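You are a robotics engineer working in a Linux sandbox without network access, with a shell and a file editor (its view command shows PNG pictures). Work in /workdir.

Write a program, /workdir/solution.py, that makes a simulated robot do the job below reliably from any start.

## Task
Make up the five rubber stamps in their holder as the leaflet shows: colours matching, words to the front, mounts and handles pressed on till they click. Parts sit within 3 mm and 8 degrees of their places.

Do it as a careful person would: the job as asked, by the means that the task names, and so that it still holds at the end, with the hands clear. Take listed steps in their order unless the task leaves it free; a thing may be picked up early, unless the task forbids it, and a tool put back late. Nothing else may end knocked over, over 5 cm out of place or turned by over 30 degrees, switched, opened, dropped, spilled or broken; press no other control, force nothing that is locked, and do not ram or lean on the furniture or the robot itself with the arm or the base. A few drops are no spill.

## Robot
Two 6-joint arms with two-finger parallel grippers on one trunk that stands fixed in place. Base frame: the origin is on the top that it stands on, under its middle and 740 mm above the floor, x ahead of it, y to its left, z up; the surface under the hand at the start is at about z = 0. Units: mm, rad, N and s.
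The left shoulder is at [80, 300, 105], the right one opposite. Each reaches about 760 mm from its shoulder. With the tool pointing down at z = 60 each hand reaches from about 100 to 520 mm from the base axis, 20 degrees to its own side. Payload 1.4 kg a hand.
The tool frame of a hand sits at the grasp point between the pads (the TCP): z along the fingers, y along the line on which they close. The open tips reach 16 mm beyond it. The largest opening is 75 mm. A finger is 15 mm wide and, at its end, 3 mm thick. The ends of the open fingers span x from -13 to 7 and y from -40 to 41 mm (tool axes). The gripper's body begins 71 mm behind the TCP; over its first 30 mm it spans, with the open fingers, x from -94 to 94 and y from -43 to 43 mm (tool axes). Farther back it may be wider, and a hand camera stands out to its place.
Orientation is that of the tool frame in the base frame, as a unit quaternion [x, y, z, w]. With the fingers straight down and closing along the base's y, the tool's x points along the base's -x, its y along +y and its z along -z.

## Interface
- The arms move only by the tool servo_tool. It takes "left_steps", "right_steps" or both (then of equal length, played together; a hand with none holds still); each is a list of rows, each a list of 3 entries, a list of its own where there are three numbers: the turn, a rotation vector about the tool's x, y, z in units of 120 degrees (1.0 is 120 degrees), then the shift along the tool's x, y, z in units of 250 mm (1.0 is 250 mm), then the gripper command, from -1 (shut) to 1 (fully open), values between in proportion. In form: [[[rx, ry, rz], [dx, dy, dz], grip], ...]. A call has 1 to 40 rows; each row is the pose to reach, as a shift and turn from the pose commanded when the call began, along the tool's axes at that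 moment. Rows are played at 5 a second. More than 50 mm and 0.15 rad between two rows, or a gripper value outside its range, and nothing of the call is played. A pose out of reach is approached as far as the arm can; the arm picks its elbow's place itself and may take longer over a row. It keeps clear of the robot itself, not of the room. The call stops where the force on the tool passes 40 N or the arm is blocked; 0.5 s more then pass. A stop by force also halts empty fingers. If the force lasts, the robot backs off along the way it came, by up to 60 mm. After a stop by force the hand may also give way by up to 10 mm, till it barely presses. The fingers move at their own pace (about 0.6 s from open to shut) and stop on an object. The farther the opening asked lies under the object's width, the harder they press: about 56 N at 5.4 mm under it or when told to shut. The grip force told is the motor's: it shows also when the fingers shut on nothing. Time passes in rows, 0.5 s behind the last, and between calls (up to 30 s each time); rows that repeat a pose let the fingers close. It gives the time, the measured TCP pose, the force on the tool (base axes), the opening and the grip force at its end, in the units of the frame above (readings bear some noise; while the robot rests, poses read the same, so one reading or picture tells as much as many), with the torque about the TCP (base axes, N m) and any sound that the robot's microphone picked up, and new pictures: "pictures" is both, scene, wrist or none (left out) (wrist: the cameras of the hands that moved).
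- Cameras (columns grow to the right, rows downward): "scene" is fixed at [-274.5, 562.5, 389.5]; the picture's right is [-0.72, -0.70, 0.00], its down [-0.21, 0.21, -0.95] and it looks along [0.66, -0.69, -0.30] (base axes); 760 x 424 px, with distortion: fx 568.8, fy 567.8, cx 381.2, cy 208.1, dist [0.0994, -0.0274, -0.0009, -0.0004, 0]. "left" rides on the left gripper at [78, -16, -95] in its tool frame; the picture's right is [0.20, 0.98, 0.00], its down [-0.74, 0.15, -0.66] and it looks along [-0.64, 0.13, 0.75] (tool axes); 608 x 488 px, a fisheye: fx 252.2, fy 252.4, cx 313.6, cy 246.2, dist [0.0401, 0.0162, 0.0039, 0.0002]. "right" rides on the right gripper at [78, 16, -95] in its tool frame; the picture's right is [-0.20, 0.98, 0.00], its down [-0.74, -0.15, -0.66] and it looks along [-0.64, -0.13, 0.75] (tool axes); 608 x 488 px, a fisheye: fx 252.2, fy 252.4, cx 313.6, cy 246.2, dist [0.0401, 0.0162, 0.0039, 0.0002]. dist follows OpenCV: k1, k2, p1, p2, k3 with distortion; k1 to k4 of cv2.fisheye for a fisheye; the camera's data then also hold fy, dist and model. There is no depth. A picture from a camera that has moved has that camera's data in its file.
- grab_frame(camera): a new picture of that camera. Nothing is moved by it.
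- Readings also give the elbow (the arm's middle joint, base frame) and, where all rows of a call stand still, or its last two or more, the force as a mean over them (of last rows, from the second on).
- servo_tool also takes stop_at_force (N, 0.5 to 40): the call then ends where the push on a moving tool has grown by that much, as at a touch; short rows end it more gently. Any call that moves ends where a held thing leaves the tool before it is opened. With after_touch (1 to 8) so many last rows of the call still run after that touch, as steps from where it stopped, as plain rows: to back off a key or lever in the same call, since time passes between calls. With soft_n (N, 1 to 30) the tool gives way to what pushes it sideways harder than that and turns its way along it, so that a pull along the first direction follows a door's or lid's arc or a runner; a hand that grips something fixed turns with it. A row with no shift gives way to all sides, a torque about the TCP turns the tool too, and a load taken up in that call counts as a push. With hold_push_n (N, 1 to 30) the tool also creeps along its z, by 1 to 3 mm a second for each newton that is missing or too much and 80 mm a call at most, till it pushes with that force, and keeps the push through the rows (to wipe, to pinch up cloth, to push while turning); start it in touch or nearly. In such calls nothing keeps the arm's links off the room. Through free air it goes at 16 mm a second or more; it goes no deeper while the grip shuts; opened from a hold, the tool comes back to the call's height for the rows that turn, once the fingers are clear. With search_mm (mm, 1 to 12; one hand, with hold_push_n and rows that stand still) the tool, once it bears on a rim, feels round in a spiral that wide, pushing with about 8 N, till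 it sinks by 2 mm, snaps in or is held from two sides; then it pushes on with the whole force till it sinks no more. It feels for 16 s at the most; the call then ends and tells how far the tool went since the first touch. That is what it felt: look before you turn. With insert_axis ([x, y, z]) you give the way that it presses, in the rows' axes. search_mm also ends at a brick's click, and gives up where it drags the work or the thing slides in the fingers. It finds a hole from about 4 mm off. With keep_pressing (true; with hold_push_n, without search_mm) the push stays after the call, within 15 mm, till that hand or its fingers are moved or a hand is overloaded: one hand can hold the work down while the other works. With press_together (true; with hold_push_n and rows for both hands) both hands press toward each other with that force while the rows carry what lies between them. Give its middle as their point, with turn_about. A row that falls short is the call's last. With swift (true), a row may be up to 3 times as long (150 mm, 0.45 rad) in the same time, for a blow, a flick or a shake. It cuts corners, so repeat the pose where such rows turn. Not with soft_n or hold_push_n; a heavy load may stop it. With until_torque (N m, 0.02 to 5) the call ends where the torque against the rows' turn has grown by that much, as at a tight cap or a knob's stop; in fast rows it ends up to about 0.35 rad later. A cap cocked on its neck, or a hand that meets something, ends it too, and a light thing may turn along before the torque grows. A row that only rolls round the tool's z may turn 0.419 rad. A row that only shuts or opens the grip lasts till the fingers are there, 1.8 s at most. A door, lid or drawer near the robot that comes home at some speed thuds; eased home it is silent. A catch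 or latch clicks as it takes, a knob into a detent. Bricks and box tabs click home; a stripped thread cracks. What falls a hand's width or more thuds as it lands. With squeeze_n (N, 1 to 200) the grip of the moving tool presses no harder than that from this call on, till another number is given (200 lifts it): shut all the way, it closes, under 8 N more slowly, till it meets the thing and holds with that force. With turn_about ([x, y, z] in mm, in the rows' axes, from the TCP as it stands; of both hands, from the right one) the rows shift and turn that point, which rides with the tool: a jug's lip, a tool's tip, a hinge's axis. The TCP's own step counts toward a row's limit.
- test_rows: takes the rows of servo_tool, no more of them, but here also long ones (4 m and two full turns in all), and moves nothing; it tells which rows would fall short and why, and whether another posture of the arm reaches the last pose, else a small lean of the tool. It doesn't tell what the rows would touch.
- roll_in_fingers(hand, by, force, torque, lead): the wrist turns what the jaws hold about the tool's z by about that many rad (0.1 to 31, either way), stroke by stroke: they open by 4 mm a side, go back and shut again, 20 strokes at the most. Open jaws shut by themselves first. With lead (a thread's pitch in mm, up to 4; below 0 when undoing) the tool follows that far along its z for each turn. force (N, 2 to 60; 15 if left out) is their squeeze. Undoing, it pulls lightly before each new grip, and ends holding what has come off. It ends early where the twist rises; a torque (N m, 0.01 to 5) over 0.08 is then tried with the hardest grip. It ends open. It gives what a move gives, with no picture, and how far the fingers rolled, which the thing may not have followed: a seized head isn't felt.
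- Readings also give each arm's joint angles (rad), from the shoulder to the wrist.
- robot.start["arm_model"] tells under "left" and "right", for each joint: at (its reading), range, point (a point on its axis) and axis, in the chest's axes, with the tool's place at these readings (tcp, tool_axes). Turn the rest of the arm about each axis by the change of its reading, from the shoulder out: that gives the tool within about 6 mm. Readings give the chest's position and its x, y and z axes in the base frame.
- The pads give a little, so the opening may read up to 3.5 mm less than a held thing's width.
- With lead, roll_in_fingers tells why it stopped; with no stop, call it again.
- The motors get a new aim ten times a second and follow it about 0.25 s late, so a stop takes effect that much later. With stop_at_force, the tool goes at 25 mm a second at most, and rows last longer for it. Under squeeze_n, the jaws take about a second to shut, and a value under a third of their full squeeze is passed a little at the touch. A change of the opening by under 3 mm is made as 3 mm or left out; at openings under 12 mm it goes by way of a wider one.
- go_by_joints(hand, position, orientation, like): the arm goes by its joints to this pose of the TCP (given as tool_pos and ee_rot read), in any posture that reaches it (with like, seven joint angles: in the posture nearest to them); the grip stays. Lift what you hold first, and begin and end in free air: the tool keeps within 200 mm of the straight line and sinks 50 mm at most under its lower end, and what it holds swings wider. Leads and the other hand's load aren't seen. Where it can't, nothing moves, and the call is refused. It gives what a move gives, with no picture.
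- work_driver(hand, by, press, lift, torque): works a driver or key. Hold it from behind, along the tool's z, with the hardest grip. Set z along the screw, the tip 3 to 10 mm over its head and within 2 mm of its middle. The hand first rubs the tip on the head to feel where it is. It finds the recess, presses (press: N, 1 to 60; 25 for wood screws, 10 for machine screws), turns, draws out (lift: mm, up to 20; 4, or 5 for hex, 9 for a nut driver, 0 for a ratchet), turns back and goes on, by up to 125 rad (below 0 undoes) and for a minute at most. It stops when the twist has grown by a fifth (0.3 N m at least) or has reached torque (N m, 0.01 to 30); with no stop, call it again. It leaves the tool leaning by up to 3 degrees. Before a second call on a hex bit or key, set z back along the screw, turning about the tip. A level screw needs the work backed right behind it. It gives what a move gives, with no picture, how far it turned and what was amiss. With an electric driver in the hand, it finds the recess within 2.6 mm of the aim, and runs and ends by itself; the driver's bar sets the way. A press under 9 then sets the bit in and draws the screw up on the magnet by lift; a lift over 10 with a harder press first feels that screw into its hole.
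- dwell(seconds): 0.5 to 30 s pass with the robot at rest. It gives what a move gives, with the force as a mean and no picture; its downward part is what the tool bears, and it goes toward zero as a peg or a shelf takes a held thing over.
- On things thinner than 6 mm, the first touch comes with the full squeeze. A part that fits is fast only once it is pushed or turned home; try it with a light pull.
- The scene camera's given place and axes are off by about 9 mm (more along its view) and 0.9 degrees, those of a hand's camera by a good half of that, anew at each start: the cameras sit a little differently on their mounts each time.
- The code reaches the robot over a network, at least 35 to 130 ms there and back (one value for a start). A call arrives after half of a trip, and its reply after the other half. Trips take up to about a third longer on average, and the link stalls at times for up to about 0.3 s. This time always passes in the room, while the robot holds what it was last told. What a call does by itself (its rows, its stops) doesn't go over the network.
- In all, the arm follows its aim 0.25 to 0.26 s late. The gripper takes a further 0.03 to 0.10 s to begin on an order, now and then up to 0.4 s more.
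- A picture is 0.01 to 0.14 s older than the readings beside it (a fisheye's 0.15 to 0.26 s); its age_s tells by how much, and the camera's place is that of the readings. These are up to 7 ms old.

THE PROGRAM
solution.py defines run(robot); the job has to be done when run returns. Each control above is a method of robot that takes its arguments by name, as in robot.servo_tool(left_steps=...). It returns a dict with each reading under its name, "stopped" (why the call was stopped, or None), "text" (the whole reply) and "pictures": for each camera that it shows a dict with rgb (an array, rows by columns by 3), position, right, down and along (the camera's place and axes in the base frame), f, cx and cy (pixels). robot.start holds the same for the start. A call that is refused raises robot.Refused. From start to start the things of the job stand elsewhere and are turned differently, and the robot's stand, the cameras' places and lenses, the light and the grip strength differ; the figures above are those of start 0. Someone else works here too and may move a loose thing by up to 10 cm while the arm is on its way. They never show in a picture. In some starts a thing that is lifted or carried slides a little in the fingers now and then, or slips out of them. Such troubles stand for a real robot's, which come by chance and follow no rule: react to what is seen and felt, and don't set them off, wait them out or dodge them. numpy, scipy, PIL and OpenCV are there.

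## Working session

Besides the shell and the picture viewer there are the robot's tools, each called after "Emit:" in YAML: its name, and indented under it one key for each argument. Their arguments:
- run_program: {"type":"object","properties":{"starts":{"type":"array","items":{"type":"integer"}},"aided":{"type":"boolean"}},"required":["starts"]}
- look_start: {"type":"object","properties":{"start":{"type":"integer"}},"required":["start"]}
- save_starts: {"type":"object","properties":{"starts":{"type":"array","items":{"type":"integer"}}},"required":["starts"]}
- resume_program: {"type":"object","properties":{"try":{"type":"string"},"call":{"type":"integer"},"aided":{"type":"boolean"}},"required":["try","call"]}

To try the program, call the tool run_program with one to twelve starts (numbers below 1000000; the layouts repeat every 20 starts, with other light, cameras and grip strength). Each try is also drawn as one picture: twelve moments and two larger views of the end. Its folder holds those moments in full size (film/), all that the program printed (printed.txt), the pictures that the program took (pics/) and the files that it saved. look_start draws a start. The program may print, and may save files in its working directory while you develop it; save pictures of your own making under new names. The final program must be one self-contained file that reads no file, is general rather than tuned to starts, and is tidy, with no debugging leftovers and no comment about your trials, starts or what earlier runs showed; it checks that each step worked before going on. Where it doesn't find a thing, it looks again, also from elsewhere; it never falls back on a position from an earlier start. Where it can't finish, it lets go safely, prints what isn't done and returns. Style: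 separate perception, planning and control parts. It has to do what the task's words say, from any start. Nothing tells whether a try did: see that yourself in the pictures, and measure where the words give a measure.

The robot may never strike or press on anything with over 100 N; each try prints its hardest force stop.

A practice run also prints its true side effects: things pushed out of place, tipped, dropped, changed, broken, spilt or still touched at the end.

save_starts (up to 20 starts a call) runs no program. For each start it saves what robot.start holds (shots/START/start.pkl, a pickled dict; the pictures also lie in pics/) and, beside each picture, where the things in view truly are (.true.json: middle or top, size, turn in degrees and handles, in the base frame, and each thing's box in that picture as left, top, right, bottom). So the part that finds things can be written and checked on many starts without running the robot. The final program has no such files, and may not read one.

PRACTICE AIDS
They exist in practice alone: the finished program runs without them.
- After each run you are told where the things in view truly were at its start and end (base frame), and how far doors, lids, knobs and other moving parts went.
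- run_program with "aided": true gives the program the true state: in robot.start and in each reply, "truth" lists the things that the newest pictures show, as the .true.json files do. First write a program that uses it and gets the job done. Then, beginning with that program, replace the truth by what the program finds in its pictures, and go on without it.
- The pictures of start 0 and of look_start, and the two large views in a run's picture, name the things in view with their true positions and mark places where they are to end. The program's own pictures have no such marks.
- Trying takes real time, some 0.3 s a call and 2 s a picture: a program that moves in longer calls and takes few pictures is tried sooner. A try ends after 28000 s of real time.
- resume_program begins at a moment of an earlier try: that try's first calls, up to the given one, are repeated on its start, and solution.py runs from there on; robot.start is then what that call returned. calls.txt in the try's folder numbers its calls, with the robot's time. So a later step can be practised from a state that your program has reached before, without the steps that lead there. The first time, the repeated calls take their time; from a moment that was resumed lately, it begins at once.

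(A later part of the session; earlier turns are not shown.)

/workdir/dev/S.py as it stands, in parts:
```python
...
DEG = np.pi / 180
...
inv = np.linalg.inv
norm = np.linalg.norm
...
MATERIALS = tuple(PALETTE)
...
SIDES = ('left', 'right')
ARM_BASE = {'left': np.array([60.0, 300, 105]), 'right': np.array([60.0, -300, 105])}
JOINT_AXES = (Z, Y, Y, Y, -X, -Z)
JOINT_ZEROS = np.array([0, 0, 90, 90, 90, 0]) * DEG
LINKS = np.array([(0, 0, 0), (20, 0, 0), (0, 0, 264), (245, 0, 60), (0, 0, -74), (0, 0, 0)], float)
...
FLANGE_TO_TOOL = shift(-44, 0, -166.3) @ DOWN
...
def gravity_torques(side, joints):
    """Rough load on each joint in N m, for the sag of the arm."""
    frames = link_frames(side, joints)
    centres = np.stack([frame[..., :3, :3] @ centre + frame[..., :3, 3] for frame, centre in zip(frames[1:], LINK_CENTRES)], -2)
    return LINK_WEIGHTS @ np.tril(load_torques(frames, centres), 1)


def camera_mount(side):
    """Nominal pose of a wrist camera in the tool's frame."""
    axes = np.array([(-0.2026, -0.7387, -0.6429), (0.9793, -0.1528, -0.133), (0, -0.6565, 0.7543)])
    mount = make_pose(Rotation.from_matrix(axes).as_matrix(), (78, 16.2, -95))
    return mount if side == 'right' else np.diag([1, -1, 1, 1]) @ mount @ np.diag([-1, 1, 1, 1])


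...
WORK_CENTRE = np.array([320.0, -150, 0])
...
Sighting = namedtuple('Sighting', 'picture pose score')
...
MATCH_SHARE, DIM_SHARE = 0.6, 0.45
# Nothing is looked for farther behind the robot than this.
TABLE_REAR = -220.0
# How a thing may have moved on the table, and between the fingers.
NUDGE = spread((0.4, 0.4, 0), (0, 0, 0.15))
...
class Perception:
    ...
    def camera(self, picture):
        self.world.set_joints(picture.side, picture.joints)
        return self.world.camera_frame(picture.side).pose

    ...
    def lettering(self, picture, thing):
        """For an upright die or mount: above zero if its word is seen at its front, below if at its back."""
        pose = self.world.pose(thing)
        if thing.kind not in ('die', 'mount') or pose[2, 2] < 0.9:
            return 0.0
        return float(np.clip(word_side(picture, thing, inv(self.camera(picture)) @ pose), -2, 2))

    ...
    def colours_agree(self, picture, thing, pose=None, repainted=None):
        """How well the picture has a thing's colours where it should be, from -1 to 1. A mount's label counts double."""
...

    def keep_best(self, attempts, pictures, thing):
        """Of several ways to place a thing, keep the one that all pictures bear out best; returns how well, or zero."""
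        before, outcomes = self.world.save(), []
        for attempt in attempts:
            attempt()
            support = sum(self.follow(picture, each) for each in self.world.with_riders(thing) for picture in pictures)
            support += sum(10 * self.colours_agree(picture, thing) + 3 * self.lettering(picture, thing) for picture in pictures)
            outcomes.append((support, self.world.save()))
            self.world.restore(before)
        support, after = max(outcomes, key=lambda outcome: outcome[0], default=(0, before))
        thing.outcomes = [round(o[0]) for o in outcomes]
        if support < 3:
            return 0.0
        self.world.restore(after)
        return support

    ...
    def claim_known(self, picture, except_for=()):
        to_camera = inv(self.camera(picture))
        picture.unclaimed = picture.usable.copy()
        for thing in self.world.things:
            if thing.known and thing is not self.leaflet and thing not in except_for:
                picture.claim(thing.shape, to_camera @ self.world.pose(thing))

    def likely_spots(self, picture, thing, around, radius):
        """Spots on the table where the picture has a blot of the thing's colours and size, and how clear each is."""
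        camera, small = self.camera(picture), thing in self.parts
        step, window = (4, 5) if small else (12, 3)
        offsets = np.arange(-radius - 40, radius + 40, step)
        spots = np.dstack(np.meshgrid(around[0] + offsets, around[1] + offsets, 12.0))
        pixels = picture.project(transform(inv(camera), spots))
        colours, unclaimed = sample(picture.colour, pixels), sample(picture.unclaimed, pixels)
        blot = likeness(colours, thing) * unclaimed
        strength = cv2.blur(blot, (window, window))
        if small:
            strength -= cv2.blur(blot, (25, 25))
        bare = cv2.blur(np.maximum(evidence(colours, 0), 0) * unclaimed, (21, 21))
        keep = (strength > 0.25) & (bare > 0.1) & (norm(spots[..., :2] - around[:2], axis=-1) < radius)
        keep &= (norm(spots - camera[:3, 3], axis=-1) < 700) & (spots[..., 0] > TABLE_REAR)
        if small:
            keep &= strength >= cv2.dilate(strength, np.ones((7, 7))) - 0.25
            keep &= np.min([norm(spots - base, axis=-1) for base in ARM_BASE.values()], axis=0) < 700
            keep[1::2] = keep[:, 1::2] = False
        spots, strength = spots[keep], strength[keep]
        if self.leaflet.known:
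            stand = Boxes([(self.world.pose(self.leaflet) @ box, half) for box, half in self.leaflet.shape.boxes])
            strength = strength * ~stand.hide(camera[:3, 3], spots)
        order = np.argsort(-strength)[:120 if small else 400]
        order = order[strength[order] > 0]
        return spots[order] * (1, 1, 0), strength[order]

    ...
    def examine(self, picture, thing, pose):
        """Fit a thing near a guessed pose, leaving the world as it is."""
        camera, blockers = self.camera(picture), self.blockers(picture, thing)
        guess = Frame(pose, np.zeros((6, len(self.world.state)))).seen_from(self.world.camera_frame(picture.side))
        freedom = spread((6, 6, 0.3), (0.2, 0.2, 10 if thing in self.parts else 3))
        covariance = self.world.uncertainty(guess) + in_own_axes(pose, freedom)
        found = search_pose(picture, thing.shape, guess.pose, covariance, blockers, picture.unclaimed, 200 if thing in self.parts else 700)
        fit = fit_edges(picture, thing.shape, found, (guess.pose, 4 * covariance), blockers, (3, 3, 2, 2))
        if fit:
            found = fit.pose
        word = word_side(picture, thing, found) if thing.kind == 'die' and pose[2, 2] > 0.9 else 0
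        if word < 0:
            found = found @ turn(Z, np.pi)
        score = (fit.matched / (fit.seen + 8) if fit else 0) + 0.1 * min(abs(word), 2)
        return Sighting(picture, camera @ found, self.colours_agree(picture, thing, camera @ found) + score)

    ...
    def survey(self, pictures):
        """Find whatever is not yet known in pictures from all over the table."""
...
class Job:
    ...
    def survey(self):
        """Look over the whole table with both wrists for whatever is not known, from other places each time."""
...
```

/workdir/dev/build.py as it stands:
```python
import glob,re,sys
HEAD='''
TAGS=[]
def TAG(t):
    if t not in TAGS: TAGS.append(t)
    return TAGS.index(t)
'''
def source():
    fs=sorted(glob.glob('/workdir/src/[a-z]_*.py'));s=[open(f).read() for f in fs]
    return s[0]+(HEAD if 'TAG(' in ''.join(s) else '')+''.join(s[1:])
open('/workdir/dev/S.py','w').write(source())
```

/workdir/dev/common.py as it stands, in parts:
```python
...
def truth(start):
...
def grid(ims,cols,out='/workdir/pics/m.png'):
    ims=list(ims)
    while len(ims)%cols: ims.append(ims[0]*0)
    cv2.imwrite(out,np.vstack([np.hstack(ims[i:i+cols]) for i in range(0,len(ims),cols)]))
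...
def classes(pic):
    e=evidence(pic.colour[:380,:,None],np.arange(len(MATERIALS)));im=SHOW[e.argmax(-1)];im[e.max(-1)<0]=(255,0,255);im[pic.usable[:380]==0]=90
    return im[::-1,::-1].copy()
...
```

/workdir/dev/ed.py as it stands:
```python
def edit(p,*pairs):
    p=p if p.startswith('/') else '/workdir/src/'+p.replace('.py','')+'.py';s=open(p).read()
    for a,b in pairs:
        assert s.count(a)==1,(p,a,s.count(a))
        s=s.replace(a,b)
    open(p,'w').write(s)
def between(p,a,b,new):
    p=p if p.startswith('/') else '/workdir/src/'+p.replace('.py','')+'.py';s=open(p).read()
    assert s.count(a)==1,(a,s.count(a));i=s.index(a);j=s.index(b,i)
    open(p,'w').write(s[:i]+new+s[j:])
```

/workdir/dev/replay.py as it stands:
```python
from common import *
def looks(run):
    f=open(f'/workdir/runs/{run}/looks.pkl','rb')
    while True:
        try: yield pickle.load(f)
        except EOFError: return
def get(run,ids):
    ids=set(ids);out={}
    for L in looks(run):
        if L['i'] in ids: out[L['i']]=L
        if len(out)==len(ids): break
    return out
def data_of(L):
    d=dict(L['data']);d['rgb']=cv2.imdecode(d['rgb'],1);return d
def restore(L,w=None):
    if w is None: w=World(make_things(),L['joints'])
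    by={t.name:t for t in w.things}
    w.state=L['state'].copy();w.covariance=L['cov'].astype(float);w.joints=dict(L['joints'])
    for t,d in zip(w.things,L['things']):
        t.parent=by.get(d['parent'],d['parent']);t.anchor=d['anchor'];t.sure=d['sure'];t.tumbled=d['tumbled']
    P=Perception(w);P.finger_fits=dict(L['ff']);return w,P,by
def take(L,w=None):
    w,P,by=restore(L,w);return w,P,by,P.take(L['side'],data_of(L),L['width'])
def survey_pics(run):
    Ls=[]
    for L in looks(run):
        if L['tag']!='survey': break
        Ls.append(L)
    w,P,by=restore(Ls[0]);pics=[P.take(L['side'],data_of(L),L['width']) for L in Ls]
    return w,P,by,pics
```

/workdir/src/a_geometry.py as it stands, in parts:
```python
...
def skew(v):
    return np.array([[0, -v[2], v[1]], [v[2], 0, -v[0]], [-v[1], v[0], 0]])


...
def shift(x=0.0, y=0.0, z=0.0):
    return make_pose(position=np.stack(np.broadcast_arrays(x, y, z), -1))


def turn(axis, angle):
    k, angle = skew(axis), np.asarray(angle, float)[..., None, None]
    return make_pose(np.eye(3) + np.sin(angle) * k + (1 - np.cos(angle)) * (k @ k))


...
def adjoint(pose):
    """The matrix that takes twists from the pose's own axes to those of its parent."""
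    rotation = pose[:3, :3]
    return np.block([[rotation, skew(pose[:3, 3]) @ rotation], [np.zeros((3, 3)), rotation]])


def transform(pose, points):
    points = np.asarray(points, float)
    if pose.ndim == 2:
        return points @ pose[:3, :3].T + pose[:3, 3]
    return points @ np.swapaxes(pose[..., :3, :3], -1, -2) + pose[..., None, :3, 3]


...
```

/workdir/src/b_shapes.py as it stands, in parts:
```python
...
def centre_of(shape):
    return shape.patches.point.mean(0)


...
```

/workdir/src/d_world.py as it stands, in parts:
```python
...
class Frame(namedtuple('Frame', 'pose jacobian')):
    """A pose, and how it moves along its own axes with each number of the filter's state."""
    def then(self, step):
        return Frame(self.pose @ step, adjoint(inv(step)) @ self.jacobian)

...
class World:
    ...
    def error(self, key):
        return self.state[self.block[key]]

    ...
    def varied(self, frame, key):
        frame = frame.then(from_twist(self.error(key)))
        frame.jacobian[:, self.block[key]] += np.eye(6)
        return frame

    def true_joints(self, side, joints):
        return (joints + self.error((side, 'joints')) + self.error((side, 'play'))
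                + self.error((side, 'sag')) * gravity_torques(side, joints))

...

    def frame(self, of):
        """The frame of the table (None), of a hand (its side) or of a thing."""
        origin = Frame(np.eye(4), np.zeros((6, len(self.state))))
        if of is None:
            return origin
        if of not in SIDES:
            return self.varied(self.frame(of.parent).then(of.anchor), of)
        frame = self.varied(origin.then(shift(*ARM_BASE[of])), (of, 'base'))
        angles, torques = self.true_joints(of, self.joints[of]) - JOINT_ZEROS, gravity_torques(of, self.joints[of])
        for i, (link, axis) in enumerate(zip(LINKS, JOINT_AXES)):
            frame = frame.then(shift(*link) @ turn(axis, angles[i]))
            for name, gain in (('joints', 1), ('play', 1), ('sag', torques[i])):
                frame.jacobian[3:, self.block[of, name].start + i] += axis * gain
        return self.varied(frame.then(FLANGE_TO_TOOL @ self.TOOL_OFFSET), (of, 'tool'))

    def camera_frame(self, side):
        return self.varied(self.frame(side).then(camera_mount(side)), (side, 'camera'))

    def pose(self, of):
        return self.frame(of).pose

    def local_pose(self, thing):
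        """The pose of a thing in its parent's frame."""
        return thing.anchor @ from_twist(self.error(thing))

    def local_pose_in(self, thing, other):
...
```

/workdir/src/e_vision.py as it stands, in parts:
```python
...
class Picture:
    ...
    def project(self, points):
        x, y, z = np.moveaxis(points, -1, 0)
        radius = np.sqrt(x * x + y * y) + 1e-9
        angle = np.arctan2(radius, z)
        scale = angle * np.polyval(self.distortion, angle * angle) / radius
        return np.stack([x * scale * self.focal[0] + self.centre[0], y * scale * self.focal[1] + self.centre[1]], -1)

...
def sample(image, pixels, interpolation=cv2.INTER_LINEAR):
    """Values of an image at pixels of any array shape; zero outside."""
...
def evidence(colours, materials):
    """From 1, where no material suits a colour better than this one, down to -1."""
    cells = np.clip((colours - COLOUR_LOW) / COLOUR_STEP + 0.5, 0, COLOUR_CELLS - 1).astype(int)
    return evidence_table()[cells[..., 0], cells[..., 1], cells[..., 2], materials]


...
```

View /workdir/pics/m.png

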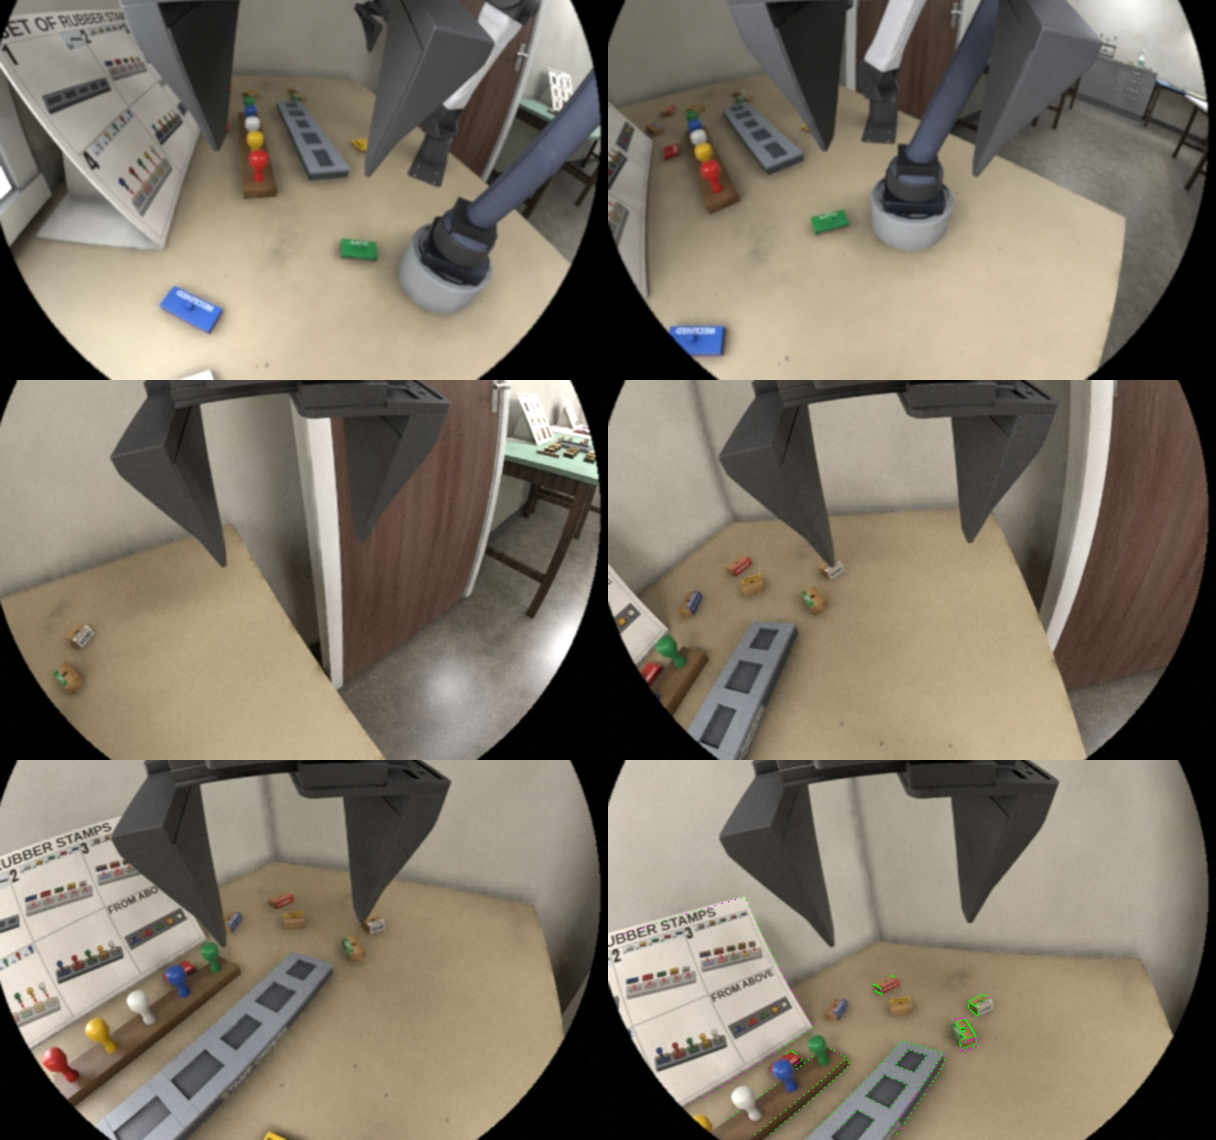

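```bash
cd /workdir/dev; export OMP_NUM_THREADS=1; python - <<'E'
from ed import *
between('d_world','    def frame(self, of):','    def local_pose(self','''    def frame(self, of):
        """The frame of the table (None), of a hand (its side) or of a thing."""
        if of is None:
            return Frame(np.eye(4), np.zeros((6, len(self.state))))
        if of not in SIDES:
            return self.varied(self.frame(of.parent).then(of.anchor), of)
        return self.hand_frame(of, np.concatenate([self.joints[of], *(self.error((of, name)) for name in self.ARM_ERRORS)]).tobytes())

    @lru_cache(maxsize=64)
    def hand_frame(self, side, _cache_key):
        frame = self.varied(self.frame(None).then(shift(*ARM_BASE[side])), (side, 'base'))
        angles, torques = self.true_joints(side, self.joints[side]) - JOINT_ZEROS, gravity_torques(side, self.joints[side])
        for i, (link, axis) in enumerate(zip(LINKS, JOINT_AXES)):
            frame = frame.then(shift(*link) @ turn(axis, angles[i]))
            for name, gain in (('joints', 1), ('play', 1), ('sag', torques[i])):
                frame.jacobian[3:, self.block[side, name].start + i] += axis * gain
        return self.varied(frame.then(FLANGE_TO_TOOL @ self.TOOL_OFFSET), (side, 'tool'))

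    def camera_frame(self, side):
        return self.varied(self.frame(side).then(camera_mount(side)), (side, 'camera'))

    def pose(self, of):
        return self.pose(of.parent) @ self.local_pose(of) if isinstance(of, Thing) else self.frame(of).pose

''')
edit('c_kinematics',('def camera_mount(side):','@lru_cache(maxsize=2)\ndef camera_mount(side):'))
edit('a_geometry',('''    rotation = pose[:3, :3]
    return np.block([[rotation, skew(pose[:3, 3]) @ rotation], [np.zeros((3, 3)), rotation]])
''','''    matrix = np.zeros((6, 6))
    matrix[:3, :3] = matrix[3:, 3:] = pose[:3, :3]
    matrix[:3, 3:] = skew(pose[:3, 3]) @ pose[:3, :3]
    return matrix
'''))
edit('f_perception',
('''    def keep_best(self''','''    def spills_over(self, picture, thing, pose=None):
        """How far a part's colour goes on round it, from 0 to 1, as it does on a wall or a sheet of paper."""
        if thing not in self.parts:
            return 0.0
        middle = transform(self.world.pose(thing) if pose is None else pose, centre_of(thing.shape))
        ring = middle + 48 * turn(Z, np.arange(0, 360, 15) * DEG)[:, :3, 0]
        pixels = picture.project(transform(inv(self.camera(picture)), ring))
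        return float((np.maximum(evidence(sample(picture.colour, pixels), MATERIALS.index(thing.colour)), 0) * sample(picture.unclaimed, pixels)).mean())

    def keep_best(self'''),
("            support += sum(10 * self.colours_agree(picture, thing) + 3 * self.lettering(picture, thing) for picture in pictures)\n",
 "            support += sum(10 * self.colours_agree(picture, thing) - 15 * self.spills_over(picture, thing)\n                           + 3 * self.lettering(picture, thing) for picture in pictures)\n"),
("        return Sighting(picture, camera @ found, self.colours_agree(picture, thing, camera @ found) + score)",
 "        score += self.colours_agree(picture, thing, camera @ found) - self.spills_over(picture, thing, camera @ found) / 2\n        return Sighting(picture, camera @ found, score)"),
("            keep &= np.min([norm(spots - base, axis=-1) for base in ARM_BASE.values()], axis=0) < 700\n",
 "            keep &= np.min([norm(spots - base, axis=-1) for base in ARM_BASE.values()], axis=0) < 700\n            keep &= norm(spots, axis=-1) > POST_RADIUS\n"),
("# Nothing is looked for farther behind the robot than this.\nTABLE_REAR = -220.0\n","# Nothing is looked for far behind the robot or on the foot of its post.\nTABLE_REAR, POST_RADIUS = -220.0, 58.0\n"))
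E
python build.py; cat > t66.py <<'E'
from zoom import *
w,P,by,pics=survey_pics('023_start15');P.survey(pics);t=by['blue mount'];print(t.known,t.outcomes,by['white die'].outcomes,w.pose(by['white die'])[:2,3]);tr=truth(15);ims=[]
for i in (8,9,10,12):
    p=pics[i];P.claim_known(p,[t]);sp,st=P.likely_spots(p,t,WORK_CENTRE,650);d=norm(sp-tr['blue mount'][:3,3],axis=1)
    print(i,len(sp),st.min(),d.min(),st[d<15],P.colours_agree(p,t,tr['blue mount']),P.examine(p,t,tr['blue mount']).score)
    c=p.project(transform(inv(P.camera(p)),tr['blue mount'][:3,3]+9*Z)).astype(int);sl=np.s_[c[1]-25:c[1]+25,c[0]-35:c[0]+35]
    ims+=[cv2.resize(x,None,fx=4,fy=4,interpolation=0) for x in (p.rgb[sl][::-1,::-1,::-1].astype('u1'),classes(p)[::-1,::-1][sl][::-1,::-1])]
grid(ims,4)
E
time python t66.py
```

```text
False [-54, -81, -57, -78] [17, -3, -8, -24] [127.53 249.25]
8 19 0.26526606 8.06225774829855 [0.78 0.74 0.63] 0.6498481901712144 1.4913261221001088
9 8 0.2781813 8.06225774829855 [0.82 0.74] 0.41151126177041447 0.9796787758172416
10 6 0.6443789 8.06225774829855 [0.81 0.69] 0.35184438108448124 0.9692995881957339
12 17 0.2509309 8.06225774829855 [0.73 0.65 0.35] 0.5389803144092357 1.4654388706839452
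real	1m8.090s
user	1m6.719s
sys	0m0.809s
```

View /workdir/pics/m.png

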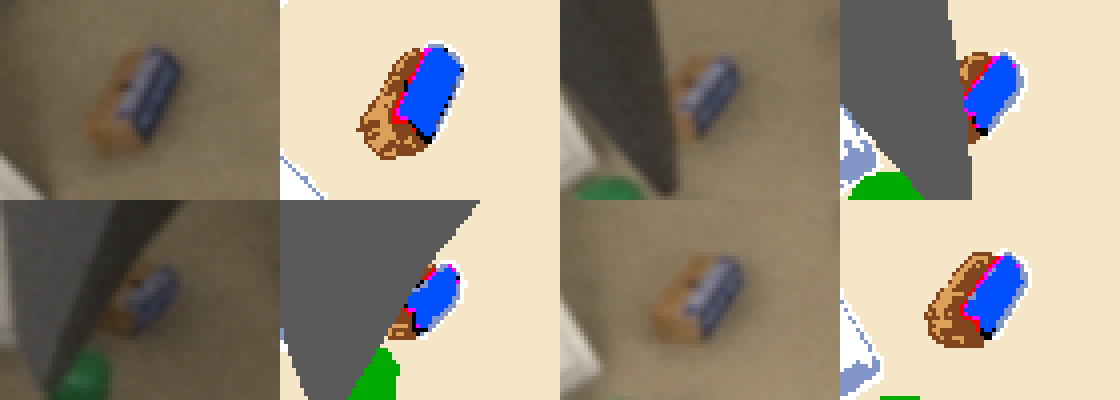

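```bash
cd /workdir && wc -l src/* && cat solution.py && cat dev/inject.json && ls && ls tries 2>/dev/null | tail -20
```

```text
   132 src/a_geometry.py
   285 src/b_shapes.py
    84 src/c_kinematics.py
   208 src/d_world.py
   264 src/e_vision.py
   517 src/f_perception.py
   446 src/g_planning.py
   162 src/h_control.py
   386 src/i_job.py
  2484 total
import sys; sys.path.insert(0,'/workdir/dev')
from devrun import run
{}
dev
lay.py
lay.txt
pics
plotlay.py
runs
shots
solution.py
src
src_v1
start0
```

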